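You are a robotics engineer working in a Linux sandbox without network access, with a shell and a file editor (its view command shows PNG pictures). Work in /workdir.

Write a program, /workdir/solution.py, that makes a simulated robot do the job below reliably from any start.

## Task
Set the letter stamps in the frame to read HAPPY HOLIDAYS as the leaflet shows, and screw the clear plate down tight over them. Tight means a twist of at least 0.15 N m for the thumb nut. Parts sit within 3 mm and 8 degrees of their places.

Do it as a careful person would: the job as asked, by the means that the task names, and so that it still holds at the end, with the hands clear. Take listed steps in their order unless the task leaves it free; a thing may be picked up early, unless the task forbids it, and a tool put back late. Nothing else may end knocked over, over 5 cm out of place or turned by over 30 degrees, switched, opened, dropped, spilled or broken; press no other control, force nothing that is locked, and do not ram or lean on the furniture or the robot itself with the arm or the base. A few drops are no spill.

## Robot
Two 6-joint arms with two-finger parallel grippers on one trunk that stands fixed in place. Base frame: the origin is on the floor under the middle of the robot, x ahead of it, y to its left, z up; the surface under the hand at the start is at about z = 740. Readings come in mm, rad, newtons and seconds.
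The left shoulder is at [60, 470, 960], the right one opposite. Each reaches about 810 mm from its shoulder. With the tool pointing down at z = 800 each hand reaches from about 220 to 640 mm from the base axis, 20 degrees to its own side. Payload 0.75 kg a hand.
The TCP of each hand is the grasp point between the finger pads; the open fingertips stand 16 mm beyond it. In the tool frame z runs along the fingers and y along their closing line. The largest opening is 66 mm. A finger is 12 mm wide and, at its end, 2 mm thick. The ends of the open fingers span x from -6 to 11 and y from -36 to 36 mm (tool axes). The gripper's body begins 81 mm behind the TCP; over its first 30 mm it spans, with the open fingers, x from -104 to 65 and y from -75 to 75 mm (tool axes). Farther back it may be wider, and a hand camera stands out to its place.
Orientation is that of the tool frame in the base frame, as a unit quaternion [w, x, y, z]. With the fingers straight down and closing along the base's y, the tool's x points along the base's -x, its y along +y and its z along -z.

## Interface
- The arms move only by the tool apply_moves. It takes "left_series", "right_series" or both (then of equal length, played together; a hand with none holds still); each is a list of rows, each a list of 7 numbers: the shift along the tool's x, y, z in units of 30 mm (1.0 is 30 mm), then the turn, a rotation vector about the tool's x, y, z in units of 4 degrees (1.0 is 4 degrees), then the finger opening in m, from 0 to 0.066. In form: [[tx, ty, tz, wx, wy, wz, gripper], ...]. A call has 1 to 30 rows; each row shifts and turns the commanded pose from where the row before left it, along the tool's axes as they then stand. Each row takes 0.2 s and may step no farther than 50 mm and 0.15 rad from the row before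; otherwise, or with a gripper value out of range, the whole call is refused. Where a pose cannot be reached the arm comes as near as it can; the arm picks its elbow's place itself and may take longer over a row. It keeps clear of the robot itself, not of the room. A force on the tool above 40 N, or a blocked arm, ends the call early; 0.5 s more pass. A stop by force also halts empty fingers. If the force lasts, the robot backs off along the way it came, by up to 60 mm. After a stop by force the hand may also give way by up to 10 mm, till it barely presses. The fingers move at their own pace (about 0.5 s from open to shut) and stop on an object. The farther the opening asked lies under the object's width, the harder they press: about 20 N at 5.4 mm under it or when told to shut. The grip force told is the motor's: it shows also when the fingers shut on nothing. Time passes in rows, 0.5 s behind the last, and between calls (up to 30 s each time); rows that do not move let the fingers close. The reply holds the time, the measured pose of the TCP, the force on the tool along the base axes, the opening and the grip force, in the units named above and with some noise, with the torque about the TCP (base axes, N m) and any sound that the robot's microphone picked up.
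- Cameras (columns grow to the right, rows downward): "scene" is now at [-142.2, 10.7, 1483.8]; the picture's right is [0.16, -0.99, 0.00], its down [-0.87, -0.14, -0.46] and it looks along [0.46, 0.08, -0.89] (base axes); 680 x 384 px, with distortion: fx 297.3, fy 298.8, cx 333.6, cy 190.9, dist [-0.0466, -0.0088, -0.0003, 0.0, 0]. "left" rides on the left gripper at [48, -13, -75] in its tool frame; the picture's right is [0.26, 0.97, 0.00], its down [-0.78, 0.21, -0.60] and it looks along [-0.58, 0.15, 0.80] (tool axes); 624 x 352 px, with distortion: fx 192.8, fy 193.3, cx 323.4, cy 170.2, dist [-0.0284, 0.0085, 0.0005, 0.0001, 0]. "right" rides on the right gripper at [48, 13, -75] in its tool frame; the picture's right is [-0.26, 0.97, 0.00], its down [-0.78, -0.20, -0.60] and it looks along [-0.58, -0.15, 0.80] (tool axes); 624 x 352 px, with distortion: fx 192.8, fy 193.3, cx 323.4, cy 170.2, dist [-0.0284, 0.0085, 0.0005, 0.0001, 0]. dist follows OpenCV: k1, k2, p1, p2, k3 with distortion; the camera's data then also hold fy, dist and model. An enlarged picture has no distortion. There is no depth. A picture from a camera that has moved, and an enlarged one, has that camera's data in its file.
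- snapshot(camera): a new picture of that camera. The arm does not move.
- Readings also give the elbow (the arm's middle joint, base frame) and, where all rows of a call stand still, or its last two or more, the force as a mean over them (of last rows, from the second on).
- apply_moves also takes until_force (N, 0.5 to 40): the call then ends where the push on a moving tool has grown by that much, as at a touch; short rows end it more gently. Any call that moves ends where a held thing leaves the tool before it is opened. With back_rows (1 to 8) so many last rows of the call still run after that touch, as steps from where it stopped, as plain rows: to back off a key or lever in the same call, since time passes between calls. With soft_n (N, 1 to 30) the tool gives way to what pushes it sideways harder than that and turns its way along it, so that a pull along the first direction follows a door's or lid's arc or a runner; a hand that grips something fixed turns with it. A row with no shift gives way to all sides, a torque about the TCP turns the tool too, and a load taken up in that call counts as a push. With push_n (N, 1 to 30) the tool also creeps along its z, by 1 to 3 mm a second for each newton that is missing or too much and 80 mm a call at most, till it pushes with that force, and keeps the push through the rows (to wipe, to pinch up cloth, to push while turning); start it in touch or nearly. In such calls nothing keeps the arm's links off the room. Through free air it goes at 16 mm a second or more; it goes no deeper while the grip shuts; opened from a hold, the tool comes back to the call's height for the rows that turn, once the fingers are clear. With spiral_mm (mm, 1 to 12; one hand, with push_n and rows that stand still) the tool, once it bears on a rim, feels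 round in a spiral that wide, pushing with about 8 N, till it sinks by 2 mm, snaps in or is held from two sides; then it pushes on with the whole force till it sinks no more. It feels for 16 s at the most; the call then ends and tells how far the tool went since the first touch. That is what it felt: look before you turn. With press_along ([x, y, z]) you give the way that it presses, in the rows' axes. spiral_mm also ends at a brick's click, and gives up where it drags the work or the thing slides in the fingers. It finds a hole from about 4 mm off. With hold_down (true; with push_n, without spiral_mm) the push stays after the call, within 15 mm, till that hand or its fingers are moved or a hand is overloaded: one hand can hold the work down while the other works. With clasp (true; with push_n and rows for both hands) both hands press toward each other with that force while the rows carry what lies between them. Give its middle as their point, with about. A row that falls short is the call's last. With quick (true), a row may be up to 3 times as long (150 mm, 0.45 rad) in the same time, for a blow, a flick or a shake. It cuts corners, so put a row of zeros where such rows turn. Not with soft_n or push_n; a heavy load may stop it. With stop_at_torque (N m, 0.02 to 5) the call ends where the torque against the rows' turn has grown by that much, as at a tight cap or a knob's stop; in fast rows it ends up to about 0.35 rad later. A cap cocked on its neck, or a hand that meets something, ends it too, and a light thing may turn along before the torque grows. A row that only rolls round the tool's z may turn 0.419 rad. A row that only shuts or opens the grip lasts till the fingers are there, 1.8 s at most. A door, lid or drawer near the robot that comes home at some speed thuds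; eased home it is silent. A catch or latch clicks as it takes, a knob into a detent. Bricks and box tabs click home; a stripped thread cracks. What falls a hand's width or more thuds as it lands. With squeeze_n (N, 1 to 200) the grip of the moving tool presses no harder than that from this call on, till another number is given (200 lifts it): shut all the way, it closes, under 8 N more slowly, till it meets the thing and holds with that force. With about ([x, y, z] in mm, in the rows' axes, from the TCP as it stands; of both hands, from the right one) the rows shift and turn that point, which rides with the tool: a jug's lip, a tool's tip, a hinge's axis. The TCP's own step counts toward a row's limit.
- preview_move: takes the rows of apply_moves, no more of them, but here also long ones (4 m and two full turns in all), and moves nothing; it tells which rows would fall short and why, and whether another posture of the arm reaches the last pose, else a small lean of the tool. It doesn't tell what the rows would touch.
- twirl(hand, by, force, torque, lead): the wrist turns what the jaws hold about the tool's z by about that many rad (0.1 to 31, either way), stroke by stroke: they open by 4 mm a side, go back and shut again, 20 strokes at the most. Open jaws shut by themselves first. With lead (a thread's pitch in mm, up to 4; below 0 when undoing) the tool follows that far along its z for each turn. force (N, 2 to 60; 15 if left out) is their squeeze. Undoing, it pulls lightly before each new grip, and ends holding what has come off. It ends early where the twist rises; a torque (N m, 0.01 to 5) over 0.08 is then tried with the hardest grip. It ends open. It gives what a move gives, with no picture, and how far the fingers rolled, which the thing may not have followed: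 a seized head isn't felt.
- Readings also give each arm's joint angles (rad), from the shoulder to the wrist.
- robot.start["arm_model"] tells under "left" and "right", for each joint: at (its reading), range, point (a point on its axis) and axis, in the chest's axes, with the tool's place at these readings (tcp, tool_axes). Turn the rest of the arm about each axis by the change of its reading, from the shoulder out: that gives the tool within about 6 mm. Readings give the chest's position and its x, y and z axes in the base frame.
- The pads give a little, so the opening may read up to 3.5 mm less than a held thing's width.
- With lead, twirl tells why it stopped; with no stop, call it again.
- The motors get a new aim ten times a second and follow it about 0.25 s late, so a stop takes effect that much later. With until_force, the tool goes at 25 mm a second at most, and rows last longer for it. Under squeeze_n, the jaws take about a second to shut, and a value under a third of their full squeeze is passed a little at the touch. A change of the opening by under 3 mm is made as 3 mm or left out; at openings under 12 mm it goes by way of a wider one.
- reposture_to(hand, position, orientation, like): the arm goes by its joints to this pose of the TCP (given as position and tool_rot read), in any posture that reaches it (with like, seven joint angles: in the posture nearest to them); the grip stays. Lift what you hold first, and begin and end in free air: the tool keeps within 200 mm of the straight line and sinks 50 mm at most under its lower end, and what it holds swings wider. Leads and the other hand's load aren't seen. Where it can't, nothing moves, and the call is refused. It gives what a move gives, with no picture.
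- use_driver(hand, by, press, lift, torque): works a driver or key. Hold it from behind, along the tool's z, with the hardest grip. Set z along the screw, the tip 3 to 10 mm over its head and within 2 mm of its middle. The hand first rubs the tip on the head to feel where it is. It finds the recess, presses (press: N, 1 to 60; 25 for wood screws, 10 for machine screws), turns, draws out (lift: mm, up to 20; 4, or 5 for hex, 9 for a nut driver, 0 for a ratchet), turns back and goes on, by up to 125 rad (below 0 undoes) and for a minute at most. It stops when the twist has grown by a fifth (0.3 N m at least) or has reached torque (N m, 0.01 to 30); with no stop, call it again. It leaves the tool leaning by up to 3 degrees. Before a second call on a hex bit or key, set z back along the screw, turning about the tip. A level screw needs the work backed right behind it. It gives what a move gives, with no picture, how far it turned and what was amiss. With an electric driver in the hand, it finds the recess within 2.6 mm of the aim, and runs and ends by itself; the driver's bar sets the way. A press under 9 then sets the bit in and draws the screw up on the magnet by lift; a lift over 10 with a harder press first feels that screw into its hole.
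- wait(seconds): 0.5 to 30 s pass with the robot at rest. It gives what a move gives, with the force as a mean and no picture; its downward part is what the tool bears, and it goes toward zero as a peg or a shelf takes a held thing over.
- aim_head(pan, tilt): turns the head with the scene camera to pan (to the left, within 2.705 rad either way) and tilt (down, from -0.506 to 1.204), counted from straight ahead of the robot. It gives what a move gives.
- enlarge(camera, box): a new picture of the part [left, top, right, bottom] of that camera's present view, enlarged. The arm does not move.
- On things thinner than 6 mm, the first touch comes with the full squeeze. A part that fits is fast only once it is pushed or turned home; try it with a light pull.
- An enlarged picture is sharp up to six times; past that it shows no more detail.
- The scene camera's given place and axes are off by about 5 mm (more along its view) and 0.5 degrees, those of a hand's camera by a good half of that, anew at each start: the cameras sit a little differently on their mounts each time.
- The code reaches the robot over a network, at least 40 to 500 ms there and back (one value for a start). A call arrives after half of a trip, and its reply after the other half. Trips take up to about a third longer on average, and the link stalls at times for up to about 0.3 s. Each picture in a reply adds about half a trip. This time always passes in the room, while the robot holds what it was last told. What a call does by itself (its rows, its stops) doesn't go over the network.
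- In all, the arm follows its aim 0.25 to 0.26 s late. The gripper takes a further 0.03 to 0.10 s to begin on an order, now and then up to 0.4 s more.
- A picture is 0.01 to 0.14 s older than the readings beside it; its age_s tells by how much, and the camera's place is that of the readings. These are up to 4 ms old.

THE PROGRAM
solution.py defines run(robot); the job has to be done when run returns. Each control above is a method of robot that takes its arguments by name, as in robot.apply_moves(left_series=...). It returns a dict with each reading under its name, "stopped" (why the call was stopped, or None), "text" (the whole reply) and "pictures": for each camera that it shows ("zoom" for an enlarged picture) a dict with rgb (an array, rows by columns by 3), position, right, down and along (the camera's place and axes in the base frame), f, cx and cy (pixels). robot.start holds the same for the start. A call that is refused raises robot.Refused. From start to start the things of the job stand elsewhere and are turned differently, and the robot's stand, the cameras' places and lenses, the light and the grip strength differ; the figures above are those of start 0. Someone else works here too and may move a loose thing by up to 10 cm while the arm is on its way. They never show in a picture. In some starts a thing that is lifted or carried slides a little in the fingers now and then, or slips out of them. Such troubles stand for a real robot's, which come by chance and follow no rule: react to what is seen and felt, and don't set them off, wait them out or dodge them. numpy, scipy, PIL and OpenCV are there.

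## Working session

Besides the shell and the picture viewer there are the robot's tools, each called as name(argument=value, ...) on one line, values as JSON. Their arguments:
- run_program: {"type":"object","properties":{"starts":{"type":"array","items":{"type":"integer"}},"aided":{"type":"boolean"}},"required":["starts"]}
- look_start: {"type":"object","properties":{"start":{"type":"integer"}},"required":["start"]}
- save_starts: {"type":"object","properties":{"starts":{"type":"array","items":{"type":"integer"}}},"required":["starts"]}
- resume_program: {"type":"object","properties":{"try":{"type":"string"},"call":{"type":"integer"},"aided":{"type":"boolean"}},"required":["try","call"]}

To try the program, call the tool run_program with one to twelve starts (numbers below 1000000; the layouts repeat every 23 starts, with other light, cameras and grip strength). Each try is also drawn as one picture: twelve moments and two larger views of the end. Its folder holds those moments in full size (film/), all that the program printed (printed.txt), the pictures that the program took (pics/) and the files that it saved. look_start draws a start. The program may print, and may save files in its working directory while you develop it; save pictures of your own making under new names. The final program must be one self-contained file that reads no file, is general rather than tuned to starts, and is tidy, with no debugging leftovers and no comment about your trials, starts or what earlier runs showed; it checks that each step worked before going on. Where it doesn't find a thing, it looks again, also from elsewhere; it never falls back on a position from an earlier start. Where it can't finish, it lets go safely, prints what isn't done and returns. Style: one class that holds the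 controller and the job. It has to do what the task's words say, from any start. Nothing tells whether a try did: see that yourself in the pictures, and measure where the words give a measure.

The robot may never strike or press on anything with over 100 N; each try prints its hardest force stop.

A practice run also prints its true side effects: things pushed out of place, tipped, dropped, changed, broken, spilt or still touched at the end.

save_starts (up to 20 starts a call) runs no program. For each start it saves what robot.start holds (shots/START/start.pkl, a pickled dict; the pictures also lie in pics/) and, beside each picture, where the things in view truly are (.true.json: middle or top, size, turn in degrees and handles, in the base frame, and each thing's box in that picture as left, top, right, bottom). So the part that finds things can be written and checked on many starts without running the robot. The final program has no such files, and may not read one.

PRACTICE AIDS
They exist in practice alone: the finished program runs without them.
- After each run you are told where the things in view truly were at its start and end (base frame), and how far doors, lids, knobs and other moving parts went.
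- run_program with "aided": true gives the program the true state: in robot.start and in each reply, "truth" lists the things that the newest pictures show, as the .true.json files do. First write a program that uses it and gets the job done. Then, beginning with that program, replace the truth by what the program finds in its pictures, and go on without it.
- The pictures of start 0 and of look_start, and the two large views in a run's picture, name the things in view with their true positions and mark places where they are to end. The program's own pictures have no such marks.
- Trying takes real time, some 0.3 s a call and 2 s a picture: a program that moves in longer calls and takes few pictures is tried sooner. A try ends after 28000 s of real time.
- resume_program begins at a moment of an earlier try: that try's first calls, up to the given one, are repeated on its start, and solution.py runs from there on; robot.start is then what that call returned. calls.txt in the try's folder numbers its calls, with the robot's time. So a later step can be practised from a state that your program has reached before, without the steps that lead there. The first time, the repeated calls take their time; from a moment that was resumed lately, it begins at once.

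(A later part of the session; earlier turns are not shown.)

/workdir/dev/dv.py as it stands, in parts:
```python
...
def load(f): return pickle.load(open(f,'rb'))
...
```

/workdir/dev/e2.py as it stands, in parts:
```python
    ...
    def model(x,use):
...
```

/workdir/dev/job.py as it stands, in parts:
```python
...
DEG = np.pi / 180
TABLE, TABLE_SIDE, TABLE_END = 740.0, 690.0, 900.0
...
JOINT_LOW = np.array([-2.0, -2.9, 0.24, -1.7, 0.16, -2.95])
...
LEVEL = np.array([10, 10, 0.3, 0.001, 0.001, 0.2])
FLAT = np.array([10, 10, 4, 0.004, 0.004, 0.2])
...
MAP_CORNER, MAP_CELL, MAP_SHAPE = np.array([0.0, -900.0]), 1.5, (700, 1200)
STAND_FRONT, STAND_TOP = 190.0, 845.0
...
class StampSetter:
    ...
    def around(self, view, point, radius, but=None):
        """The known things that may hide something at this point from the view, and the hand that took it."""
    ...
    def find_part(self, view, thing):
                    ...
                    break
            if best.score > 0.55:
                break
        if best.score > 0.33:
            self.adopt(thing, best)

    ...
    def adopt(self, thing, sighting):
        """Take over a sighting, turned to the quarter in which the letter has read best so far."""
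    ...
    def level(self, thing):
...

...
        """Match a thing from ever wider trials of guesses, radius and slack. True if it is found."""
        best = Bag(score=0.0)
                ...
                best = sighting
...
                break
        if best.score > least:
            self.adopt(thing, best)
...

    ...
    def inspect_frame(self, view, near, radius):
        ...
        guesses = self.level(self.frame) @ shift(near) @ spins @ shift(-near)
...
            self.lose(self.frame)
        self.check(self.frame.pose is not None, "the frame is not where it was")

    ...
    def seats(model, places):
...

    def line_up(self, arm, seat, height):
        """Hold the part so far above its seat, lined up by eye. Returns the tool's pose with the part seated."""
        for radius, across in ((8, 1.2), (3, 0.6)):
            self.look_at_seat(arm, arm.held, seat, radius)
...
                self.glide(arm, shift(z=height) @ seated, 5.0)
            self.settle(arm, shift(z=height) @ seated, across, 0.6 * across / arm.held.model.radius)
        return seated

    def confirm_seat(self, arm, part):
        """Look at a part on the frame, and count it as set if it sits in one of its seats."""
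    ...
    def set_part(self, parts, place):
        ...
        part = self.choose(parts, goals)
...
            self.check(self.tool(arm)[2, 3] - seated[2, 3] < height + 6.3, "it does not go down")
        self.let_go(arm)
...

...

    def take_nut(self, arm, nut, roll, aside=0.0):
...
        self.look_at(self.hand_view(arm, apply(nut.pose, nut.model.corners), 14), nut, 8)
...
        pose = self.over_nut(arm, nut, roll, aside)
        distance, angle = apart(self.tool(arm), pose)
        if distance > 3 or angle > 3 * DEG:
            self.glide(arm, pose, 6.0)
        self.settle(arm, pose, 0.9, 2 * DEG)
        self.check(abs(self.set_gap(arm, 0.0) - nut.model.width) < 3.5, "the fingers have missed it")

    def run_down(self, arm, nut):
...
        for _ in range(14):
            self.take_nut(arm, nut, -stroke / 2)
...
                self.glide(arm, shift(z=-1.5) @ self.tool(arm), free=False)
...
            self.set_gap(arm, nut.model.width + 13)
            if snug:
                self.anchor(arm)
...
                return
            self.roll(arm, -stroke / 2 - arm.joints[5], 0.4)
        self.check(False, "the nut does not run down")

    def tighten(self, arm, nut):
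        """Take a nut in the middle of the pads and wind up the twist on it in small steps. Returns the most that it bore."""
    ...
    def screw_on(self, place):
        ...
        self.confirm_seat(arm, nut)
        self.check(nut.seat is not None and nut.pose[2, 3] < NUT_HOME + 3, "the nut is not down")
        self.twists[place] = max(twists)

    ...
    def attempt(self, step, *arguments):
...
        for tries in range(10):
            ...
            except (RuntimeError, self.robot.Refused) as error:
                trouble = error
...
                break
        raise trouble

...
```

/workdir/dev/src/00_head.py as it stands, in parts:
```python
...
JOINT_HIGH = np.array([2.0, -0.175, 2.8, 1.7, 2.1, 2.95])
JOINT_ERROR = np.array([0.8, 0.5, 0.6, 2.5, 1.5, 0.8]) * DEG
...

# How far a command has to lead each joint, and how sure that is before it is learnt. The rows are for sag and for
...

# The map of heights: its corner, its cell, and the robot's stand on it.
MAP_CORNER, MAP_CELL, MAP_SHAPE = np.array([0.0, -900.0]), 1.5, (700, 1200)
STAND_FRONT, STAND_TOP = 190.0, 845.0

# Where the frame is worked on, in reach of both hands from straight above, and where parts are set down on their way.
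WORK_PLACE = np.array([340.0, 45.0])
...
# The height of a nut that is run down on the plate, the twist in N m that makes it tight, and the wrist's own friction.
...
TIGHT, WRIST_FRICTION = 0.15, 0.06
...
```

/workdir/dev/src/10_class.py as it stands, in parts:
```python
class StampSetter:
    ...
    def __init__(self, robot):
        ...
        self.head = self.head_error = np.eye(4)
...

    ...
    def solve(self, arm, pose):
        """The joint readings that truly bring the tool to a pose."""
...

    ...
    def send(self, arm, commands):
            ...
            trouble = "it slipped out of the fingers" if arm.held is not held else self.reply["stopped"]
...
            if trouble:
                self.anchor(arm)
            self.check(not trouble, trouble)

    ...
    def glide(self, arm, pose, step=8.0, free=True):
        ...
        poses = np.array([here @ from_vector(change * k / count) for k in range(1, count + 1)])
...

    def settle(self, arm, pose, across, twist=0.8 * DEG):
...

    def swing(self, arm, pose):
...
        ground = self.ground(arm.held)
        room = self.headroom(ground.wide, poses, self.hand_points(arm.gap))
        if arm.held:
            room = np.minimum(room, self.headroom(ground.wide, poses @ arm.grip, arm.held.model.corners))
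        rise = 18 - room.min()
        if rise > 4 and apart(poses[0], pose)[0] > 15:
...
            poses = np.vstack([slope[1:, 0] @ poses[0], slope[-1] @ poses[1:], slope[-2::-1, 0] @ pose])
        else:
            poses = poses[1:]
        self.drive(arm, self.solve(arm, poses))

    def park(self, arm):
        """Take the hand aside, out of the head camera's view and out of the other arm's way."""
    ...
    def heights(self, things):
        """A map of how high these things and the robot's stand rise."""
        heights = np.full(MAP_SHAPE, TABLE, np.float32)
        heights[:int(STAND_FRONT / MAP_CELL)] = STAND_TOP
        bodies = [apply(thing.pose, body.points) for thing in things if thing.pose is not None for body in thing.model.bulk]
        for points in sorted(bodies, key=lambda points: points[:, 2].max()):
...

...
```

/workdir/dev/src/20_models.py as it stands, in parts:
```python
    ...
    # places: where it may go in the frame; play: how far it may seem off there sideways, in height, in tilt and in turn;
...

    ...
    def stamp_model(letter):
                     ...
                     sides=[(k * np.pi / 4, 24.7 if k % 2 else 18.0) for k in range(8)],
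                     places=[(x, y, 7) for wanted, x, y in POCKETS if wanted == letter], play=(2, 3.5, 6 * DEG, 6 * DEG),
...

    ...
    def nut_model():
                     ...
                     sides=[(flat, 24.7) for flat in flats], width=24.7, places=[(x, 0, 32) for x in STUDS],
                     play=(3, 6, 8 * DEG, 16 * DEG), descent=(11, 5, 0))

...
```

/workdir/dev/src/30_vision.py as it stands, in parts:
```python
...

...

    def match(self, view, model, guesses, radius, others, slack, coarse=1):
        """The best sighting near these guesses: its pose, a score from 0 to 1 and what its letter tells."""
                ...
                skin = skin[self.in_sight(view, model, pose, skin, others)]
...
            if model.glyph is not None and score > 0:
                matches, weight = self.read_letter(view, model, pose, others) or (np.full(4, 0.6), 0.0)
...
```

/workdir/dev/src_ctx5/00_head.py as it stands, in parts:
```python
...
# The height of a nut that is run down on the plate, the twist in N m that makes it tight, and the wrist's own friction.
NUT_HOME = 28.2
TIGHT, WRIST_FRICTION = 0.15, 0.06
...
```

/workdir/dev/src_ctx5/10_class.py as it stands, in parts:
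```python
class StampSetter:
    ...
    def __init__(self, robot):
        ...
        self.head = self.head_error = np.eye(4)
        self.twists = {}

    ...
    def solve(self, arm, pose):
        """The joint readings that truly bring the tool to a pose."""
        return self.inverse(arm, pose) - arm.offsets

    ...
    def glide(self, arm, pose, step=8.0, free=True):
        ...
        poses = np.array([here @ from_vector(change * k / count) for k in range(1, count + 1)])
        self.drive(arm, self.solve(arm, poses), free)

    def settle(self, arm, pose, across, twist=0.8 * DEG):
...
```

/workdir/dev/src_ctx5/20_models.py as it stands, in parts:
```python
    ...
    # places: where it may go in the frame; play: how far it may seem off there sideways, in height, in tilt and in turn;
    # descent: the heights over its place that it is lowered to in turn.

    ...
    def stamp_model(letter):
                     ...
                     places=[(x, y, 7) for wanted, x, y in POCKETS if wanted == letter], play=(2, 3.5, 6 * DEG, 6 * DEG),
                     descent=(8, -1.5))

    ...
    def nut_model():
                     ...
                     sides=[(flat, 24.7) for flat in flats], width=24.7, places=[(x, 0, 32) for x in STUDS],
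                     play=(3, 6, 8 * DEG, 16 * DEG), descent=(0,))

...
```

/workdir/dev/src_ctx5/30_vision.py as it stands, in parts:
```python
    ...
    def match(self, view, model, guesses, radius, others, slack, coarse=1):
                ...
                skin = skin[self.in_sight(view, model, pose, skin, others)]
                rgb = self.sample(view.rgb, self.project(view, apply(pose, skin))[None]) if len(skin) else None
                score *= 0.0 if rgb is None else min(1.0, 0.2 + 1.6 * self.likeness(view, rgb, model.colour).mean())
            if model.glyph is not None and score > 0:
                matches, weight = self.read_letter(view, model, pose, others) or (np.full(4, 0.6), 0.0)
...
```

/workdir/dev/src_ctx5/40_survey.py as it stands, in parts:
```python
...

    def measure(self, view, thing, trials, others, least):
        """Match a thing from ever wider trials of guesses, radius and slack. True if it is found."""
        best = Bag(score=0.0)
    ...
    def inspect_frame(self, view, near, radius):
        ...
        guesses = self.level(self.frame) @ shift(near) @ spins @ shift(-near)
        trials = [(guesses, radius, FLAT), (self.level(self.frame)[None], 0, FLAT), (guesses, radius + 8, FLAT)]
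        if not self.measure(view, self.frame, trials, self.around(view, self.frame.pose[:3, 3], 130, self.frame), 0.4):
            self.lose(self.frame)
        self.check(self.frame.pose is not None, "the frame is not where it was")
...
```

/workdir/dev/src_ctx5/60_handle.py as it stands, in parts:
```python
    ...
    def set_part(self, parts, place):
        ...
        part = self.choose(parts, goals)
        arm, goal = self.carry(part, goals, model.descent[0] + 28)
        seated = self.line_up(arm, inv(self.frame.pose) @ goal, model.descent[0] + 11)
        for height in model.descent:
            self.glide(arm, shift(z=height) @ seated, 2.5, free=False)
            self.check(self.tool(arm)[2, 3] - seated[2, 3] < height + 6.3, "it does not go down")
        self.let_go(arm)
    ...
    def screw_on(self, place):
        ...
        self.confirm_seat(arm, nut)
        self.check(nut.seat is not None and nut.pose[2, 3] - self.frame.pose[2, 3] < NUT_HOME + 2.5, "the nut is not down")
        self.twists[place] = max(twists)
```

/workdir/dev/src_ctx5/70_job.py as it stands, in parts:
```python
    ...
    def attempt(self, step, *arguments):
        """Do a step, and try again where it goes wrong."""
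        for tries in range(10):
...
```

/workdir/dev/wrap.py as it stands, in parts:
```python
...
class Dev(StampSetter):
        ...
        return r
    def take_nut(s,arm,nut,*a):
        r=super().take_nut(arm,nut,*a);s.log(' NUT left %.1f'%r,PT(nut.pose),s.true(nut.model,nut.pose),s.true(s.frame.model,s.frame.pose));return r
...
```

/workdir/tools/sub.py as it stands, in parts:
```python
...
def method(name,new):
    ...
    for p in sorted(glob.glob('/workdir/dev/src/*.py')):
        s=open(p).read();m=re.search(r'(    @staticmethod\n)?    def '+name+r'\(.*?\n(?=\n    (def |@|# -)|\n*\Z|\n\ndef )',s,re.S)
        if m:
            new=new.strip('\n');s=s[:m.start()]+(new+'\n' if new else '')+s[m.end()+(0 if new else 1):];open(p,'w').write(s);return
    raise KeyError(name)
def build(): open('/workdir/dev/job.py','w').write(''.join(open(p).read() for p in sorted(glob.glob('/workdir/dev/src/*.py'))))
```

```bash
cd /workdir; cp -r dev/src dev/src_ctx5; cat > /tmp/e1.py <<'E'
import sys; sys.path.insert(0,'/workdir/tools')
from sub import *
method('inverse','''
    @staticmethod
    def inverse(arm, pose, straightest=0.0):
        """The joints for a tool pose, elbow up. Out of reach, the tool keeps its height and its axes and falls short."""
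        upper, fore, hand = arm.links
        pose = inv(arm.shoulder) @ pose @ turn("y", -np.pi / 2)
        x, y, z = np.moveaxis(pose[..., :3, 3] - hand * pose[..., :3, 0], -1, 0)
        elbow = np.arccos(np.clip((x * x + y * y + z * z - upper ** 2 - fore ** 2) / (2 * upper * fore), -1, np.cos(straightest)))
        along, across = upper + fore * np.cos(elbow), fore * np.sin(elbow)
        waist, lift = np.arctan2(y, x), -np.arcsin(np.clip(z / np.hypot(along, across), -1, 1)) - np.arctan2(across, along)
        rest = turn("y", -lift - elbow) @ turn("z", -waist) @ pose
        return np.stack([waist, lift, elbow, np.arctan2(rest[..., 1, 0], -rest[..., 2, 0]),
                         np.arccos(np.clip(rest[..., 0, 0], -1, 1)), np.arctan2(rest[..., 0, 1], rest[..., 0, 2])], -1)
''')
sub('return self.inverse(arm, pose) - arm.offsets','return self.inverse(arm, pose, JOINT_LOW[2] - 0.055 + arm.offsets[2]) - arm.offsets')
sub('''        self.drive(arm, self.solve(arm, poses), free)
''','''        self.drive(arm, arm.joints + wrap(self.solve(arm, poses) - arm.joints), free)
''')
method('swing','''
    def swing(self, arm, pose):
        """Go to a pose by the joints. The arm stays folded while it points past the side of the table."""
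        stations = [arm.joints, self.solve(arm, pose)]
        outward = [joints[0] * arm.side > 0.7 for joints in stations]
        if outward[0] != outward[1]:
            stations.insert(1, FOLDED * [arm.side, 1, 1, 1, 1, 0] + np.mean(stations, 0) * [0, 0, 0, 0, 0, 1])
        counts = (abs(np.diff(stations, axis=0)) / [0.06, 0.06, 0.08, 0.1, 0.1, 0.11]).max(1).astype(int) + 2
        poses = self.tool(arm, np.vstack([stations[0], *(np.linspace(a, b, count)[1:]
                                                         for a, b, count in zip(stations, stations[1:], counts))]))
        ground = self.ground(arm.held)
        room = self.headroom(ground.wide, poses, self.hand_points(arm.gap))
        if arm.held:
            room = np.minimum(room, self.headroom(ground.wide, poses @ arm.grip, arm.held.model.corners))
        rise = 18 - room.min()
        if rise > 4 and apart(poses[0], pose)[0] > 15:
            slope = shift(z=np.linspace(0, min(rise, 150), int(min(rise, 150) / 15) + 2)[:, None])
            poses = np.vstack([slope[1:, 0] @ poses[0], slope[-1] @ poses[1:], slope[-2::-1, 0] @ pose])
        else:
            poses = poses[1:]
        self.drive(arm, self.solve(arm, poses))
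''')
sub('''JOINT_ERROR = np.array([0.8, 0.5, 0.6, 2.5, 1.5, 0.8]) * DEG
''','''JOINT_ERROR = np.array([0.8, 0.5, 0.6, 2.5, 1.5, 0.8]) * DEG
FOLDED = np.array([0.1, -1.7, 1.9, 0.0, 1.37, 0.0])
''')
sub('''            if trouble:
                self.anchor(arm)
''','''            self.bumps += bool(self.reply["stopped"])
            if trouble:
                self.anchor(arm)
''')
sub("self.twists = {}","self.twists, self.bumps = {}, 0")
sub('''                trouble = error
''','''                trouble = error
            if self.bumps > 3:
                break
''')
sub('''"""Do a step, and try again where it goes wrong."""''','''"""Do a step, and try again where it goes wrong, unless the arms keep running into something."""''')
sub('''                rgb = self.sample(view.rgb, self.project(view, apply(pose, skin))[None]) if len(skin) else None
                score *= 0.0 if rgb is None else min(1.0, 0.2 + 1.6 * self.likeness(view, rgb, model.colour).mean())
''','''                score *= self.colour_score(view, apply(pose, skin), model.colour) if len(skin) else 0.0
''')
sub('''    def match(self, view, model, guesses''','''    def colour_score(self, view, points, colour):
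        """How well the picture has a colour at these points. From close by, glare does not count against it."""
        rgb = self.sample(view.rgb, self.project(view, points)[None])
        glare = (rgb.max(-1) > 240) * bool(view.fingers)
        return min(1.0, 0.2 + 1.6 * np.maximum(self.likeness(view, rgb, colour), 0.45 * glare).mean())

    def match(self, view, model, guesses''')
sub('''    def measure(self, view, thing, trials, others, least):
        """Match a thing from ever wider trials of guesses, radius and slack. True if it is found."""''','''    def measure(self, view, thing, trials, others, least, enough=0.55):
        """Match a thing from ever wider trials of guesses, radius and slack. True if it is found."""''')
sub('''            if best.score > 0.55:
                break
        if best.score > least:''','''            if best.score > enough:
                break
        if best.score > least:''')
sub('''        trials = [(guesses, radius, FLAT), (self.level(self.frame)[None], 0, FLAT), (guesses, radius + 8, FLAT)]
        if not self.measure(view, self.frame, trials, self.around(view, self.frame.pose[:3, 3], 130, self.frame), 0.4):
''','''        slack, others = np.sqrt(FLAT * LEVEL), self.around(view, self.frame.pose[:3, 3], 130, self.frame)
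        trials = [(guesses, radius, slack), (self.level(self.frame)[None], 0, slack), (guesses, radius + 8, slack)]
        if not self.measure(view, self.frame, trials, others, 0.4, 0.8):
''')
method('line_up','''
    def line_up(self, arm, seat, height):
        """Hold the part so far above its seat, lined up by eye. Returns the tool's pose with the part seated."""
        for radius, across in ((8, 1.2), (3, 0.6)):
            self.look_at_seat(arm, arm.held, seat, radius)
            choices = self.frame.pose @ self.seats(arm.held.model, [seat[:3, 3]]) @ inv(arm.grip)
            distances, angles = apart(self.tool(arm), shift(z=height) @ choices)
            seated = choices[angles.argmin()]
            self.check(angles.min() < 16 * DEG and self.within(self.solve(arm, seated), 0.04), "it has turned in the fingers")
            if distances[angles.argmin()] > 3:
                self.glide(arm, shift(z=height) @ seated, 5.0)
            self.settle(arm, shift(z=height) @ seated, across, 0.6 * across / arm.held.model.radius)
        return seated
''')
sub('''        arm, goal = self.carry(part, goals, model.descent[0] + 28)
        seated = self.line_up(arm, inv(self.frame.pose) @ goal, model.descent[0] + 11)
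        for height in model.descent:
            self.glide(arm, shift(z=height) @ seated, 2.5, free=False)
''','''        arm, goal = self.carry(part, goals, model.descent[0] + 17)
        seated = self.line_up(arm, inv(self.frame.pose) @ goal, model.descent[0])
        for height, step in zip(model.descent[1:], (1.0, 2.0, 2.5)):
            self.glide(arm, shift(z=height) @ seated, step, free=False)
''')
sub("play=(2, 3.5, 6 * DEG, 6 * DEG),\n                     descent=(8, -1.5))","play=(2, 3.5, 6 * DEG, 6 * DEG),\n                     descent=(19, 13.5, 7, -1.5))")
sub("descent=(0,))","descent=(11, 5, 0))")
sub("descent=(8, -1.5))","descent=(19, 13.5, 7, -1.5))")
sub("# descent: the heights over its place that it is lowered to in turn.","# descent: the height over its place that it is lined up at, and those that it is then lowered to.")
sub("NUT_HOME = 28.2","NUT_HOME = 786.7")
method('take_nut','''
    def take_nut(self, arm, nut, roll, aside=0.0):
        """Look at a nut on its stud, note where the frame has crept to with it, and shut the fingers on it."""
        self.look_at(self.hand_view(arm, apply(nut.pose, nut.model.corners), 14), nut, 8)
        seen = nut.pose
        self.adopt(self.frame, Bag(pose=shift(*(seen - self.frame.pose @ nut.seat)[:2, 3]) @ self.frame.pose, votes=0))
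        nut.pose = seen
        pose = self.over_nut(arm, nut, roll, aside)
        distance, angle = apart(self.tool(arm), pose)
        if distance > 3 or angle > 3 * DEG:
            self.glide(arm, pose, 6.0)
        self.settle(arm, pose, 0.9, 2 * DEG)
        self.check(abs(self.set_gap(arm, 0.0) - nut.model.width) < 3.5, "the fingers have missed it")
''')
method('run_down','''
    def run_down(self, arm, nut):
        """Turn a nut stroke by stroke till it bears on the plate, or will go no farther."""
        stroke, snug = 10 * nut.model.period, False
        for _ in range(14):
            self.take_nut(arm, nut, -stroke / 2)
            left, was_snug = nut.pose[2, 3] - NUT_HOME, snug
            if left > 5:
                self.glide(arm, shift(z=-1.5) @ self.tool(arm), free=False)
            snug = self.roll(arm, stroke, 0.3 if left > 2 and not was_snug else 0.07, stop_at_torque=0.1)
            self.set_gap(arm, nut.model.width + 13)
            if snug:
                self.anchor(arm)
            if snug and (left < 2.5 or was_snug):
                return
            self.roll(arm, -stroke / 2 - arm.joints[5], 0.4)
        self.check(False, "the nut does not run down")
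''')
sub("nut.pose[2, 3] - self.frame.pose[2, 3] < NUT_HOME + 2.5","nut.pose[2, 3] < NUT_HOME + 3")
build()
E
python3 /tmp/e1.py && python3 - <<'E'
import sys; sys.path.insert(0,'/workdir/dev')
from dv import *
st=load('/workdir/shots/11/start.pkl')
class R: start=st
S=StampSetter(R);a=S.arms[1]
print(S.tool(a,FOLDED*[-1,1,1,1,1,0]));P=shift(150,-700,1030)@turn('z',-np.pi/4)@turn('y',np.pi);print(S.solve(a,P))
for d in (0,20,100):
    T=S.tool(a,np.array([1.16,-.24,.25,.05,1,2.84]));T=shift(z=d)@T;q=S.solve(a,T);print(q,(S.tool(a,q)-T)[:3,3],apart(S.tool(a,q),T))
E
sed -i 's/r=super().take_nut(arm,nut,\*a);s.log(. NUT left %.1f.%r/r=super().take_nut(arm,nut,*a);s.log(" NUT left %.1f"%(nut.pose[2,3]-NUT_HOME)/; s/if step==2.5: s.log(.  sink miss./if step<=2.5: s.log("  sink",step,"miss"/' dev/wrap.py; grep -n "NUT left\|sink" dev/wrap.py; cat dev/sol_dev.py
```

```text
[[  -1.      0.1     0.    313.48]
 [   0.1     1.     -0.   -495.43]
 [  -0.      0.     -1.   1003.93]
 [   0.      0.      0.      1.  ]]
[-1.2  -1.74  1.85  0.    1.46 -0.41]
[ 1.16 -0.24  0.25  0.05  1.    2.84] [-0. -0.  0.] (np.float64(2.2737367544323206e-13), np.float64(1.7208605265996085e-16))
[ 1.16 -0.24  0.18  0.05  1.07  2.84] [-0.21 -0.47  0.  ] (np.float64(0.5150047828653106), np.float64(1.778686903435109e-16))
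[ 1.16 -0.38  0.18  0.05  1.2   2.85] [ -7.26 -16.66   0.  ] (np.float64(18.17035677620188), np.float64(5.2586972102314077e-17))
68:        if step<=2.5: s.log("  sink",step,"miss",f1(s.tool(arm)[:3,3]-pose[:3,3]),'F',s.reply[arm.name+'_wrist_force'])
77:        r=super().take_nut(arm,nut,*a);s.log(" NUT left %.1f"%(nut.pose[2,3]-NUT_HOME),PT(nut.pose),s.true(nut.model,nut.pose),s.true(s.frame.model,s.frame.pose));return r
import sys; sys.path.insert(0,'/workdir/dev')
from wrap import *
def run(robot):
    S=Dev(robot,6000)
    S.do_job()
    S.dump()
```

```bash
cd /workdir; cat > /tmp/e2.py <<'E'
import sys; sys.path.insert(0,'/workdir/tools')
from sub import *
sub('''        """A map of how high these things and the robot's stand rise."""
        heights = np.full(MAP_SHAPE, TABLE, np.float32)
        heights[:int(STAND_FRONT / MAP_CELL)] = STAND_TOP
''','''        """A map of how high these things, the robot's stand and the furniture around the table rise."""
        heights = np.full(MAP_SHAPE, TABLE, np.float32)
        (front, right), (side, left), (end, _) = self.cells(np.array([(STAND_FRONT, -ROOM_SIDE), (ROOM_START, ROOM_SIDE), (TABLE_END, 0)]))
        heights[:front] = STAND_TOP
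        heights[side:, :right] = heights[side:, left:] = heights[end:] = ROOM_TOP
''')
sub('''# The map of heights: its corner, its cell, and the robot's stand on it.''','''# The map of heights: its corner, its cell, the robot's stand, and the room beside the table, which the hands keep out of.''')
sub('''STAND_FRONT, STAND_TOP = 190.0, 845.0
''','''STAND_FRONT, STAND_TOP = 190.0, 845.0
ROOM_START, ROOM_SIDE, ROOM_TOP = 470.0, 635.0, 1300.0
''')
build()
E
python3 /tmp/e2.py; nproc; free -g | head -2; df -h /workdir | tail -1; du -sh runs; cp dev/sol_dev.py solution.py
```

```text
2
               total        used        free      shared  buff/cache   available
Mem:               3           0           3           0           0           3
/dev/vda        252G  3.3G   78G   5% /
1.9G	runs
```

run_program(starts=[2,3,4,5,6,7,8,9,10,11], aided=true)

```text
start 2: the program ran to its end; ended at 1394 s after 754 calls; force stops 0; side effects: none; picture: runs/026_start2/film.png
truly, at the start (base frame, mm): stamp frame middle [511.0, 9.0, 764.0], turned -135.0 degrees; red letter stamp middle [527.0, 151.0, 755.0], turned 10.0 degrees; red letter stamp middle [600.0, 304.0, 764.0], turned -90.0 degrees; blue letter stamp middle [600.0, 256.0, 764.0], turned -90.0 degrees; green letter stamp middle [676.0, 232.0, 755.0], turned -46.0 degrees; green letter stamp middle [391.0, 246.0, 755.0], turned -71.0 degrees; yellow letter stamp middle [550.0, 304.0, 764.0], turned -90.0 degrees; purple letter stamp middle [550.0, 256.0, 764.0], turned -90.0 degrees; orange letter stamp middle [658.0, 108.0, 755.0], turned -20.0 degrees; pink letter stamp middle [611.0, 150.0, 755.0], turned -73.0 degrees; pink letter stamp middle [500.0, 304.0, 764.0], turned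 -90.0 degrees; teal letter stamp middle [500.0, 256.0, 764.0], turned -90.0 degrees; brown letter stamp middle [462.0, 437.0, 755.0], turned -149.0 degrees; brown letter stamp middle [686.0, -255.0, 755.0], turned -153.0 degrees; clear keeper plate middle [580.0, -240.0, 774.0], turned -90.0 degrees; thumb nut middle [424.0, -336.0, 747.0], turned 172.0 degrees
truly, at the end (base frame, mm): stamp frame middle [341.0, 45.0, 764.0], turned -94.0 degrees; red letter stamp middle [362.0, 65.0, 757.0], turned -94.0 degrees; red letter stamp middle [319.0, 16.0, 757.0], turned -94.0 degrees; blue letter stamp middle [320.0, 37.0, 757.0], turned -94.0 degrees; green letter stamp middle [327.0, 120.0, 757.0], turned -94.0 degrees; green letter stamp middle [364.0, 86.0, 757.0], turned -94.0 degrees; yellow letter stamp middle [322.0, 57.0, 757.0], turned 86.0 degrees; purple letter stamp middle [324.0, 78.0, 757.0], turned -94.0 degrees; orange letter stamp middle [325.0, 99.0, 757.0], turned 86.0 degrees; pink letter stamp middle [359.0, 23.0, 757.0], turned -94.0 degrees; pink letter stamp middle [361.0, 44.0, 757.0], turned -94.0 degrees; teal letter stamp middle [316.0, -26.0, 757.0], turned -94.0 degrees; brown letter stamp middle [358.0, 2.0, 757.0], turned -94.0 degrees; brown letter stamp middle [317.0, -6.0, 757.0], turned -95.0 degrees; clear keeper plate middle [342.0, 46.0, 786.0], turned -94.0 degrees; thumb nut middle [349.0, 145.0, 784.0], turned -70.0 degrees
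Done. Twist on the nuts: 0.23 N m, 0.23 N m

start 3: the program ran to its end; ended at 1297 s after 700 calls; force stops 0; side effects: none; picture: runs/026_start3/film.png
truly, at the start (base frame, mm): stamp frame middle [494.0, 45.0, 764.0], turned 6.0 degrees; red letter stamp middle [449.0, 237.0, 755.0], turned 7.0 degrees; red letter stamp middle [600.0, 304.0, 764.0], turned -90.0 degrees; blue letter stamp middle [600.0, 256.0, 764.0], turned -90.0 degrees; green letter stamp middle [474.0, 131.0, 755.0], turned 47.0 degrees; green letter stamp middle [439.0, 303.0, 755.0], turned 57.0 degrees; yellow letter stamp middle [550.0, 304.0, 764.0], turned -90.0 degrees; purple letter stamp middle [550.0, 256.0, 764.0], turned -90.0 degrees; orange letter stamp middle [559.0, -45.0, 755.0], turned -104.0 degrees; pink letter stamp middle [344.0, 216.0, 755.0], turned -111.0 degrees; pink letter stamp middle [500.0, 304.0, 764.0], turned -90.0 degrees; teal letter stamp middle [500.0, 256.0, 764.0], turned -90.0 degrees; brown letter stamp middle [330.0, 129.0, 755.0], turned -99.0 degrees; brown letter stamp middle [681.0, -301.0, 755.0], turned -10.0 degrees; clear keeper plate middle [580.0, -240.0, 774.0], turned -90.0 degrees; thumb nut middle [427.0, -310.0, 747.0], turned -12.0 degrees
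truly, at the end (base frame, mm): stamp frame middle [335.0, 47.0, 764.0], turned 82.0 degrees; red letter stamp middle [359.0, 75.0, 757.0], turned 82.0 degrees; red letter stamp middle [313.0, 30.0, 757.0], turned 82.0 degrees; blue letter stamp middle [356.0, 55.0, 757.0], turned 82.0 degrees; green letter stamp middle [309.0, 9.0, 757.0], turned 82.0 degrees; green letter stamp middle [344.0, -28.0, 757.0], turned 82.0 degrees; yellow letter stamp middle [353.0, 34.0, 757.0], turned 82.0 degrees; purple letter stamp middle [350.0, 14.0, 757.0], turned 82.0 degrees; orange letter stamp middle [348.0, -7.0, 757.0], turned -98.0 degrees; pink letter stamp middle [318.0, 71.0, 757.0], turned 82.0 degrees; pink letter stamp middle [315.0, 50.0, 757.0], turned 82.0 degrees; teal letter stamp middle [365.0, 117.0, 757.0], turned 82.0 degrees; brown letter stamp middle [321.0, 92.0, 757.0], turned 82.0 degrees; brown letter stamp middle [362.0, 96.0, 757.0], turned 82.0 degrees; clear keeper plate middle [336.0, 48.0, 786.0], turned -98.0 degrees; thumb nut middle [321.0, -52.0, 784.0], turned -179.0 degrees
Done. Twist on the nuts: 0.23 N m, 0.24 N m

start 4: the program ran to its end; ended at 357 s after 134 calls; force stops 0; side effects: none; picture: runs/026_start4/film.png
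truly, at the start (base frame, mm): stamp frame middle [537.0, 25.0, 764.0], turned -86.0 degrees; red letter stamp middle [380.0, 118.0, 755.0], turned -76.0 degrees; red letter stamp middle [600.0, 304.0, 764.0], turned -90.0 degrees; blue letter stamp middle [600.0, 256.0, 764.0], turned -90.0 degrees; green letter stamp middle [554.0, 423.0, 755.0], turned -62.0 degrees; green letter stamp middle [642.0, 430.0, 755.0], turned -7.0 degrees; yellow letter stamp middle [550.0, 304.0, 764.0], turned -90.0 degrees; purple letter stamp middle [550.0, 256.0, 764.0], turned -90.0 degrees; orange letter stamp middle [430.0, 79.0, 755.0], turned 99.0 degrees; pink letter stamp middle [350.0, 209.0, 755.0], turned 157.0 degrees; pink letter stamp middle [500.0, 304.0, 764.0], turned -90.0 degrees; teal letter stamp middle [500.0, 256.0, 764.0], turned -90.0 degrees; brown letter stamp middle [616.0, -71.0, 755.0], turned 86.0 degrees; brown letter stamp middle [453.0, 10.0, 755.0], turned 108.0 degrees; clear keeper plate middle [580.0, -240.0, 774.0], turned -90.0 degrees; thumb nut middle [400.0, -351.0, 747.0], turned 77.0 degrees
truly, at the end (base frame, mm): stamp frame middle [537.0, 25.0, 764.0], turned -86.0 degrees; red letter stamp middle [300.0, 330.0, 755.0], turned -105.0 degrees; red letter stamp middle [600.0, 304.0, 764.0], turned -90.0 degrees; blue letter stamp middle [600.0, 256.0, 764.0], turned -90.0 degrees; green letter stamp middle [554.0, 423.0, 755.0], turned -62.0 degrees; green letter stamp middle [642.0, 430.0, 755.0], turned -7.0 degrees; yellow letter stamp middle [550.0, 304.0, 764.0], turned -90.0 degrees; purple letter stamp middle [550.0, 256.0, 764.0], turned -90.0 degrees; orange letter stamp middle [430.0, 79.0, 755.0], turned 99.0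 degrees; pink letter stamp middle [381.0, 329.0, 755.0], turned 0.0 degrees; pink letter stamp middle [500.0, 304.0, 764.0], turned -90.0 degrees; teal letter stamp middle [500.0, 256.0, 764.0], turned -90.0 degrees; brown letter stamp middle [604.0, 1.0, 749.0], turned 83.0 degrees; brown letter stamp middle [453.0, 10.0, 755.0], turned 108.0 degrees; clear keeper plate middle [580.0, -240.0, 774.0], turned -90.0 degrees; thumb nut middle [400.0, -351.0, 747.0], turned 77.0 degrees
Stopped, as no grasp leads to its place. Not done: stamp H, stamp A, stamp P, stamp P, stamp Y, stamp H, stamp O, stamp L, stamp I, stamp D, stamp A, stamp Y, stamp S, clear plate, thumb nut, thumb nut.

start 5: the program ran to its end; ended at 614 s after 293 calls; force stops 0; side effects: none; picture: runs/026_start5/film.png
truly, at the start (base frame, mm): stamp frame middle [492.0, 59.0, 764.0], turned 80.0 degrees; red letter stamp middle [613.0, 489.0, 755.0], turned 105.0 degrees; red letter stamp middle [600.0, 354.0, 764.0], turned -90.0 degrees; blue letter stamp middle [600.0, 306.0, 764.0], turned -90.0 degrees; green letter stamp middle [322.0, 211.0, 755.0], turned 18.0 degrees; green letter stamp middle [662.0, 211.0, 755.0], turned 161.0 degrees; yellow letter stamp middle [550.0, 354.0, 764.0], turned -90.0 degrees; purple letter stamp middle [550.0, 306.0, 764.0], turned -90.0 degrees; orange letter stamp middle [621.0, 111.0, 755.0], turned 36.0 degrees; pink letter stamp middle [345.0, 286.0, 755.0], turned 15.0 degrees; pink letter stamp middle [500.0, 354.0, 764.0], turned -90.0 degrees; teal letter stamp middle [500.0, 306.0, 764.0], turned -90.0 degrees; brown letter stamp middle [395.0, 178.0, 755.0], turned -153.0 degrees; brown letter stamp middle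 [543.0, -109.0, 763.0], turned -44.0 degrees; clear keeper plate middle [603.0, -218.0, 774.0], turned -96.0 degrees; thumb nut middle [307.0, -34.0, 747.0], turned 122.0 degrees
truly, at the end (base frame, mm): stamp frame middle [342.0, 59.0, 764.0], turned 82.0 degrees; red letter stamp middle [613.0, 489.0, 755.0], turned 105.0 degrees; red letter stamp middle [319.0, 40.0, 757.0], turned 82.0 degrees; blue letter stamp middle [600.0, 306.0, 764.0], turned -90.0 degrees; green letter stamp middle [316.0, 19.0, 757.0], turned 82.0 degrees; green letter stamp middle [352.0, -17.0, 757.0], turned 82.0 degrees; yellow letter stamp middle [550.0, 354.0, 764.0], turned -90.0 degrees; purple letter stamp middle [550.0, 306.0, 764.0], turned -90.0 degrees; orange letter stamp middle [672.0, 109.0, 749.0], turned -4.0 degrees; pink letter stamp middle [325.0, 82.0, 757.0], turned 83.0 degrees; pink letter stamp middle [322.0, 61.0, 757.0], turned 83.0 degrees; teal letter stamp middle [500.0, 306.0, 764.0], turned -90.0 degrees; brown letter stamp middle [328.0, 103.0, 757.0], turned 83.0 degrees; brown letter stamp middle [543.0, -109.0, 763.0], turned -44.0 degrees; clear keeper plate middle [603.0, -218.0, 774.0], turned -96.0 degrees; thumb nut middle [359.0, 358.0, 747.0], turned 104.0 degrees
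Stopped, as no grasp leads to its place. Not done: stamp O, stamp L, stamp I, stamp D, stamp A, stamp Y, stamp S, clear plate, thumb nut, thumb nut.

start 6: the program ran to its end; ended at 1397 s after 721 calls; force stops 0; side effects: none; picture: runs/026_start6/film.png
truly, at the start (base frame, mm): stamp frame middle [498.0, 35.0, 764.0], turned 170.0 degrees; red letter stamp middle [594.0, 450.0, 755.0], turned 32.0 degrees; red letter stamp middle [600.0, 304.0, 764.0], turned -90.0 degrees; blue letter stamp middle [600.0, 256.0, 764.0], turned -90.0 degrees; green letter stamp middle [417.0, 322.0, 755.0], turned 75.0 degrees; green letter stamp middle [394.0, 152.0, 755.0], turned 56.0 degrees; yellow letter stamp middle [550.0, 304.0, 764.0], turned -90.0 degrees; purple letter stamp middle [550.0, 256.0, 764.0], turned -90.0 degrees; orange letter stamp middle [540.0, 432.0, 755.0], turned 66.0 degrees; pink letter stamp middle [733.0, 333.0, 755.0], turned 120.0 degrees; pink letter stamp middle [500.0, 304.0, 764.0], turned -90.0 degrees; teal letter stamp middle [500.0, 256.0, 764.0], turned -90.0 degrees; brown letter stamp middle [767.0, 406.0, 755.0], turned 51.0 degrees; brown letter stamp middle [493.0, -57.0, 755.0], turned 156.0 degrees; clear keeper plate middle [607.0, -233.0, 774.0], turned -97.0 degrees; thumb nut middle [387.0, -319.0, 747.0], turned -100.0 degrees
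truly, at the end (base frame, mm): stamp frame middle [340.0, 49.0, 764.0], turned 87.0 degrees; red letter stamp middle [594.0, 451.0, 755.0], turned 32.0 degrees; red letter stamp middle [319.0, 29.0, 757.0], turned 87.0 degrees; blue letter stamp middle [361.0, 58.0, 757.0], turned 88.0 degrees; green letter stamp middle [357.0, -26.0, 757.0], turned 88.0 degrees; green letter stamp middle [318.0, 8.0, 757.0], turned 87.0 degrees; yellow letter stamp middle [360.0, 37.0, 757.0], turned 88.0 degrees; purple letter stamp middle [359.0, 16.0, 757.0], turned 87.0 degrees; orange letter stamp middle [358.0, -5.0, 757.0], turned 88.0 degrees; pink letter stamp middle [322.0, 70.0, 757.0], turned 88.0 degrees; pink letter stamp middle [321.0, 50.0, 757.0], turned 88.0 degrees; teal letter stamp middle [500.0, 256.0, 764.0], turned -90.0 degrees; brown letter stamp middle [767.0, 406.0, 755.0], turned 51.0 degrees; brown letter stamp middle [322.0, 92.0, 757.0], turned 86.0 degrees; clear keeper plate middle [607.0, -233.0, 774.0], turned -97.0 degrees; thumb nut middle [387.0, -319.0, 747.0], turned -100.0 degrees
Stopped, as the fingers are held up. Not done: stamp A, stamp Y, stamp S, clear plate, thumb nut, thumb nut.

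start 7: the program ran to its end; ended at 1620 s after 869 calls; force stops 0; side effects: none; picture: runs/026_start7/film.png
truly, at the start (base frame, mm): stamp frame middle [539.0, 75.0, 764.0], turned -90.0 degrees; red letter stamp middle [423.0, 269.0, 755.0], turned -24.0 degrees; red letter stamp middle [600.0, 354.0, 764.0], turned -90.0 degrees; blue letter stamp middle [600.0, 306.0, 764.0], turned -90.0 degrees; green letter stamp middle [409.0, 510.0, 755.0], turned 21.0 degrees; green letter stamp middle [388.0, 369.0, 755.0], turned -39.0 degrees; yellow letter stamp middle [550.0, 354.0, 764.0], turned -90.0 degrees; purple letter stamp middle [550.0, 306.0, 764.0], turned -90.0 degrees; orange letter stamp middle [412.0, -29.0, 755.0], turned -47.0 degrees; pink letter stamp middle [617.0, 73.0, 755.0], turned -135.0 degrees; pink letter stamp middle [500.0, 354.0, 764.0], turned -90.0 degrees; teal letter stamp middle [500.0, 306.0, 764.0], turned -90.0 degrees; brown letter stamp middle [497.0, 468.0, 755.0], turned -93.0 degrees; brown letter stamp middle [382.0, -297.0, 755.0], turned -104.0 degrees; clear keeper plate middle [563.0, -192.0, 774.0], turned -98.0 degrees; thumb nut middle [391.0, -178.0, 747.0], turned -162.0 degrees
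truly, at the end (base frame, mm): stamp frame middle [349.0, 44.0, 764.0], turned -91.0 degrees; red letter stamp middle [329.0, 13.0, 757.0], turned -91.0 degrees; red letter stamp middle [369.0, 65.0, 757.0], turned -91.0 degrees; blue letter stamp middle [329.0, 34.0, 757.0], turned -91.0 degrees; green letter stamp middle [330.0, 118.0, 757.0], turned -91.0 degrees; green letter stamp middle [369.0, 86.0, 757.0], turned -91.0 degrees; yellow letter stamp middle [329.0, 55.0, 757.0], turned 89.0 degrees; purple letter stamp middle [329.0, 76.0, 757.0], turned -91.0 degrees; orange letter stamp middle [330.0, 97.0, 757.0], turned 89.0 degrees; pink letter stamp middle [369.0, 44.0, 757.0], turned -91.0 degrees; teal letter stamp middle [328.0, -29.0, 757.0], turned -91.0 degrees; brown letter stamp middle [368.0, 2.0, 757.0], turned -91.0 degrees; brown letter stamp middle [329.0, -8.0, 757.0], turned -91.0 degrees; clear keeper plate middle [349.0, 44.0, 786.0], turned -91.0 degrees; thumb nut middle [350.0, 144.0, 784.0], turned 148.0 degrees; thumb nut middle [348.0, -56.0, 784.0], turned 171.0 degrees
Done. Twist on the nuts: 0.24 N m, 0.24 N m

start 8: the program ran to its end; ended at 1351 s after 696 calls; force stops 0; side effects: none; picture: runs/026_start8/film.png
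truly, at the start (base frame, mm): stamp frame middle [545.0, 15.0, 764.0], turned -1.0 degrees; red letter stamp middle [412.0, 94.0, 755.0], turned 165.0 degrees; red letter stamp middle [600.0, 304.0, 764.0], turned -90.0 degrees; blue letter stamp middle [600.0, 256.0, 764.0], turned -90.0 degrees; green letter stamp middle [313.0, 215.0, 755.0], turned -94.0 degrees; green letter stamp middle [392.0, 416.0, 755.0], turned -171.0 degrees; yellow letter stamp middle [550.0, 304.0, 764.0], turned -90.0 degrees; purple letter stamp middle [550.0, 256.0, 764.0], turned -90.0 degrees; orange letter stamp middle [518.0, 131.0, 755.0], turned 144.0 degrees; pink letter stamp middle [640.0, 314.0, 755.0], turned 119.0 degrees; pink letter stamp middle [500.0, 304.0, 764.0], turned -90.0 degrees; teal letter stamp middle [500.0, 256.0, 764.0], turned -90.0 degrees; brown letter stamp middle [662.0, 150.0, 755.0], turned 139.0 degrees; brown letter stamp middle [423.0, -277.0, 755.0], turned 25.0 degrees; clear keeper plate middle [591.0, -263.0, 774.0], turned -94.0 degrees; thumb nut middle [394.0, -164.0, 747.0], turned 100.0 degrees
truly, at the end (base frame, mm): stamp frame middle [342.0, 36.0, 764.0], turned 86.0 degrees; red letter stamp middle [364.0, 66.0, 757.0], turned 86.0 degrees; red letter stamp middle [321.0, 16.0, 757.0], turned 86.0 degrees; blue letter stamp middle [363.0, 46.0, 757.0], turned 85.0 degrees; green letter stamp middle [357.0, -39.0, 757.0], turned 86.0 degrees; green letter stamp middle [319.0, -5.0, 757.0], turned 86.0 degrees; yellow letter stamp middle [362.0, 25.0, 757.0], turned 86.0 degrees; purple letter stamp middle [360.0, 3.0, 757.0], turned 86.0 degrees; orange letter stamp middle [359.0, -18.0, 757.0], turned -95.0 degrees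; pink letter stamp middle [324.0, 58.0, 757.0], turned 86.0 degrees; pink letter stamp middle [323.0, 37.0, 757.0], turned 86.0 degrees; teal letter stamp middle [242.0, -3.0, 755.0], turned -49.0 degrees; brown letter stamp middle [366.0, 87.0, 757.0], turned 86.0 degrees; brown letter stamp middle [325.0, 80.0, 757.0], turned 86.0 degrees; clear keeper plate middle [591.0, -263.0, 774.0], turned -94.0 degrees; thumb nut middle [394.0, -164.0, 747.0], turned 100.0 degrees
Stopped, as it does not go down. Not done: stamp S, clear plate, thumb nut, thumb nut.

start 9: the program ran to its end; ended at 1455 s after 758 calls; force stops 0; side effects: none; picture: runs/026_start9/film.png
truly, at the start (base frame, mm): stamp frame middle [494.0, 119.0, 764.0], turned -109.0 degrees; red letter stamp middle [460.0, 565.0, 755.0], turned -85.0 degrees; red letter stamp middle [600.0, 404.0, 764.0], turned -90.0 degrees; blue letter stamp middle [600.0, 356.0, 764.0], turned -90.0 degrees; green letter stamp middle [617.0, 127.0, 755.0], turned -71.0 degrees; green letter stamp middle [358.0, 519.0, 755.0], turned 20.0 degrees; yellow letter stamp middle [550.0, 404.0, 764.0], turned -90.0 degrees; purple letter stamp middle [550.0, 356.0, 764.0], turned -90.0 degrees; orange letter stamp middle [685.0, 390.0, 755.0], turned -12.0 degrees; pink letter stamp middle [382.0, 367.0, 755.0], turned -173.0 degrees; pink letter stamp middle [500.0, 404.0, 764.0], turned -90.0 degrees; teal letter stamp middle [500.0, 356.0, 764.0], turned -90.0 degrees; brown letter stamp middle [606.0, 230.0, 755.0], turned 24.0 degrees; brown letter stamp middle [583.0, -321.0, 755.0], turned 64.0 degrees; clear keeper plate middle [576.0, -137.0, 774.0], turned -88.0 degrees; thumb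 nut middle [670.0, -157.0, 747.0], turned -163.0 degrees
truly, at the end (base frame, mm): stamp frame middle [330.0, 58.0, 764.0], turned -96.0 degrees; red letter stamp middle [307.0, 29.0, 757.0], turned -96.0 degrees; red letter stamp middle [353.0, 77.0, 757.0], turned -96.0 degrees; blue letter stamp middle [310.0, 49.0, 757.0], turned -96.0 degrees; green letter stamp middle [318.0, 133.0, 757.0], turned -97.0 degrees; green letter stamp middle [354.0, 98.0, 757.0], turned -96.0 degrees; yellow letter stamp middle [312.0, 70.0, 757.0], turned -97.0 degrees; purple letter stamp middle [314.0, 91.0, 757.0], turned -96.0 degrees; orange letter stamp middle [316.0, 112.0, 757.0], turned -96.0 degrees; pink letter stamp middle [348.0, 35.0, 757.0], turned -96.0 degrees; pink letter stamp middle [350.0, 55.0, 757.0], turned -96.0 degrees; teal letter stamp middle [303.0, -13.0, 757.0], turned -95.0 degrees; brown letter stamp middle [305.0, 8.0, 757.0], turned -96.0 degrees; brown letter stamp middle [346.0, 14.0, 757.0], turned -96.0 degrees; clear keeper plate middle [331.0, 58.0, 786.0], turned -96.0 degrees; thumb nut middle [320.0, -42.0, 784.0], turned -119.0 degrees
Done. Twist on the nuts: 0.27 N m, 0.23 N m

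start 10: the program ran to its end; ended at 1263 s after 714 calls; force stops 0; side effects: none; picture: runs/026_start10/film.png
truly, at the start (base frame, mm): stamp frame middle [520.0, 23.0, 764.0], turned -93.0 degrees; red letter stamp middle [359.0, 164.0, 755.0], turned -128.0 degrees; red letter stamp middle [600.0, 304.0, 764.0], turned -90.0 degrees; blue letter stamp middle [600.0, 256.0, 764.0], turned -90.0 degrees; green letter stamp middle [623.0, 114.0, 755.0], turned -3.0 degrees; green letter stamp middle [504.0, 426.0, 755.0], turned 126.0 degrees; yellow letter stamp middle [550.0, 304.0, 764.0], turned -90.0 degrees; purple letter stamp middle [550.0, 256.0, 764.0], turned -90.0 degrees; orange letter stamp middle [664.0, 180.0, 755.0], turned -15.0 degrees; pink letter stamp middle [684.0, 345.0, 755.0], turned -104.0 degrees; pink letter stamp middle [500.0, 304.0, 764.0], turned -90.0 degrees; teal letter stamp middle [500.0, 256.0, 764.0], turned -90.0 degrees; brown letter stamp middle [401.0, 314.0, 755.0], turned -4.0 degrees; brown letter stamp middle [431.0, 111.0, 755.0], turned -5.0 degrees; clear keeper plate middle [593.0, -253.0, 774.0], turned -92.0 degrees; thumb nut middle [422.0, -215.0, 747.0], turned 153.0 degrees
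truly, at the end (base frame, mm): stamp frame middle [343.0, 49.0, 764.0], turned -94.0 degrees; red letter stamp middle [321.0, 18.0, 757.0], turned -94.0 degrees; red letter stamp middle [364.0, 68.0, 757.0], turned -94.0 degrees; blue letter stamp middle [322.0, 39.0, 757.0], turned -94.0 degrees; green letter stamp middle [328.0, 123.0, 757.0], turned -94.0 degrees; green letter stamp middle [366.0, 89.0, 757.0], turned -94.0 degrees; yellow letter stamp middle [324.0, 60.0, 757.0], turned -94.0 degrees; purple letter stamp middle [325.0, 81.0, 757.0], turned -94.0 degrees; orange letter stamp middle [326.0, 102.0, 757.0], turned 86.0 degrees; pink letter stamp middle [361.0, 26.0, 757.0], turned -93.0 degrees; pink letter stamp middle [363.0, 47.0, 757.0], turned -94.0 degrees; teal letter stamp middle [318.0, -24.0, 757.0], turned -94.0 degrees; brown letter stamp middle [360.0, 5.0, 757.0], turned -94.0 degrees; brown letter stamp middle [319.0, -3.0, 757.0], turned -94.0 degrees; clear keeper plate middle [342.0, 48.0, 786.0], turned 86.0 degrees; thumb nut middle [350.0, 148.0, 784.0], turned -175.0 degrees
Done. Twist on the nuts: 0.24 N m, 0.24 N m

start 11: the program ran to its end; ended at 1472 s after 739 calls; force stops 0; side effects: none; picture: runs/026_start11/film.png
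truly, at the start (base frame, mm): stamp frame middle [523.0, -2.0, 764.0], turned -34.0 degrees; red letter stamp middle [540.0, 438.0, 755.0], turned 83.0 degrees; red letter stamp middle [600.0, 304.0, 764.0], turned -90.0 degrees; blue letter stamp middle [600.0, 256.0, 764.0], turned -90.0 degrees; green letter stamp middle [390.0, 355.0, 755.0], turned -144.0 degrees; green letter stamp middle [425.0, 432.0, 755.0], turned 20.0 degrees; yellow letter stamp middle [550.0, 304.0, 764.0], turned -90.0 degrees; purple letter stamp middle [550.0, 256.0, 764.0], turned -90.0 degrees; orange letter stamp middle [486.0, 145.0, 755.0], turned -176.0 degrees; pink letter stamp middle [612.0, 141.0, 755.0], turned 102.0 degrees; pink letter stamp middle [500.0, 304.0, 764.0], turned -90.0 degrees; teal letter stamp middle [500.0, 256.0, 764.0], turned -90.0 degrees; brown letter stamp middle [408.0, 196.0, 755.0], turned 29.0 degrees; brown letter stamp middle [521.0, -139.0, 763.0], turned 79.0 degrees; clear keeper plate middle [563.0, -246.0, 774.0], turned -99.0 degrees; thumb nut middle [618.0, -286.0, 749.0], turned 88.0 degrees
truly, at the end (base frame, mm): stamp frame middle [334.0, 39.0, 764.0], turned -83.0 degrees; red letter stamp middle [318.0, 6.0, 757.0], turned -83.0 degrees; red letter stamp middle [351.0, 63.0, 757.0], turned -83.0 degrees; blue letter stamp middle [316.0, 26.0, 757.0], turned -82.0 degrees; green letter stamp middle [348.0, 84.0, 757.0], turned -83.0 degrees; green letter stamp middle [305.0, 110.0, 757.0], turned -83.0 degrees; yellow letter stamp middle [313.0, 47.0, 757.0], turned -83.0 degrees; purple letter stamp middle [310.0, 68.0, 757.0], turned -83.0 degrees; orange letter stamp middle [308.0, 89.0, 757.0], turned 97.0 degrees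; pink letter stamp middle [356.0, 21.0, 757.0], turned -83.0 degrees; pink letter stamp middle [354.0, 42.0, 757.0], turned -83.0 degrees; teal letter stamp middle [324.0, -36.0, 757.0], turned -83.0 degrees; brown letter stamp middle [321.0, -15.0, 757.0], turned -83.0 degrees; brown letter stamp middle [359.0, 0.0, 757.0], turned -83.0 degrees; clear keeper plate middle [335.0, 40.0, 786.0], turned 97.0 degrees; thumb nut middle [347.0, -60.0, 784.0], turned -56.0 degrees
Done. Twist on the nuts: 0.23 N m, 0.26 N m
```

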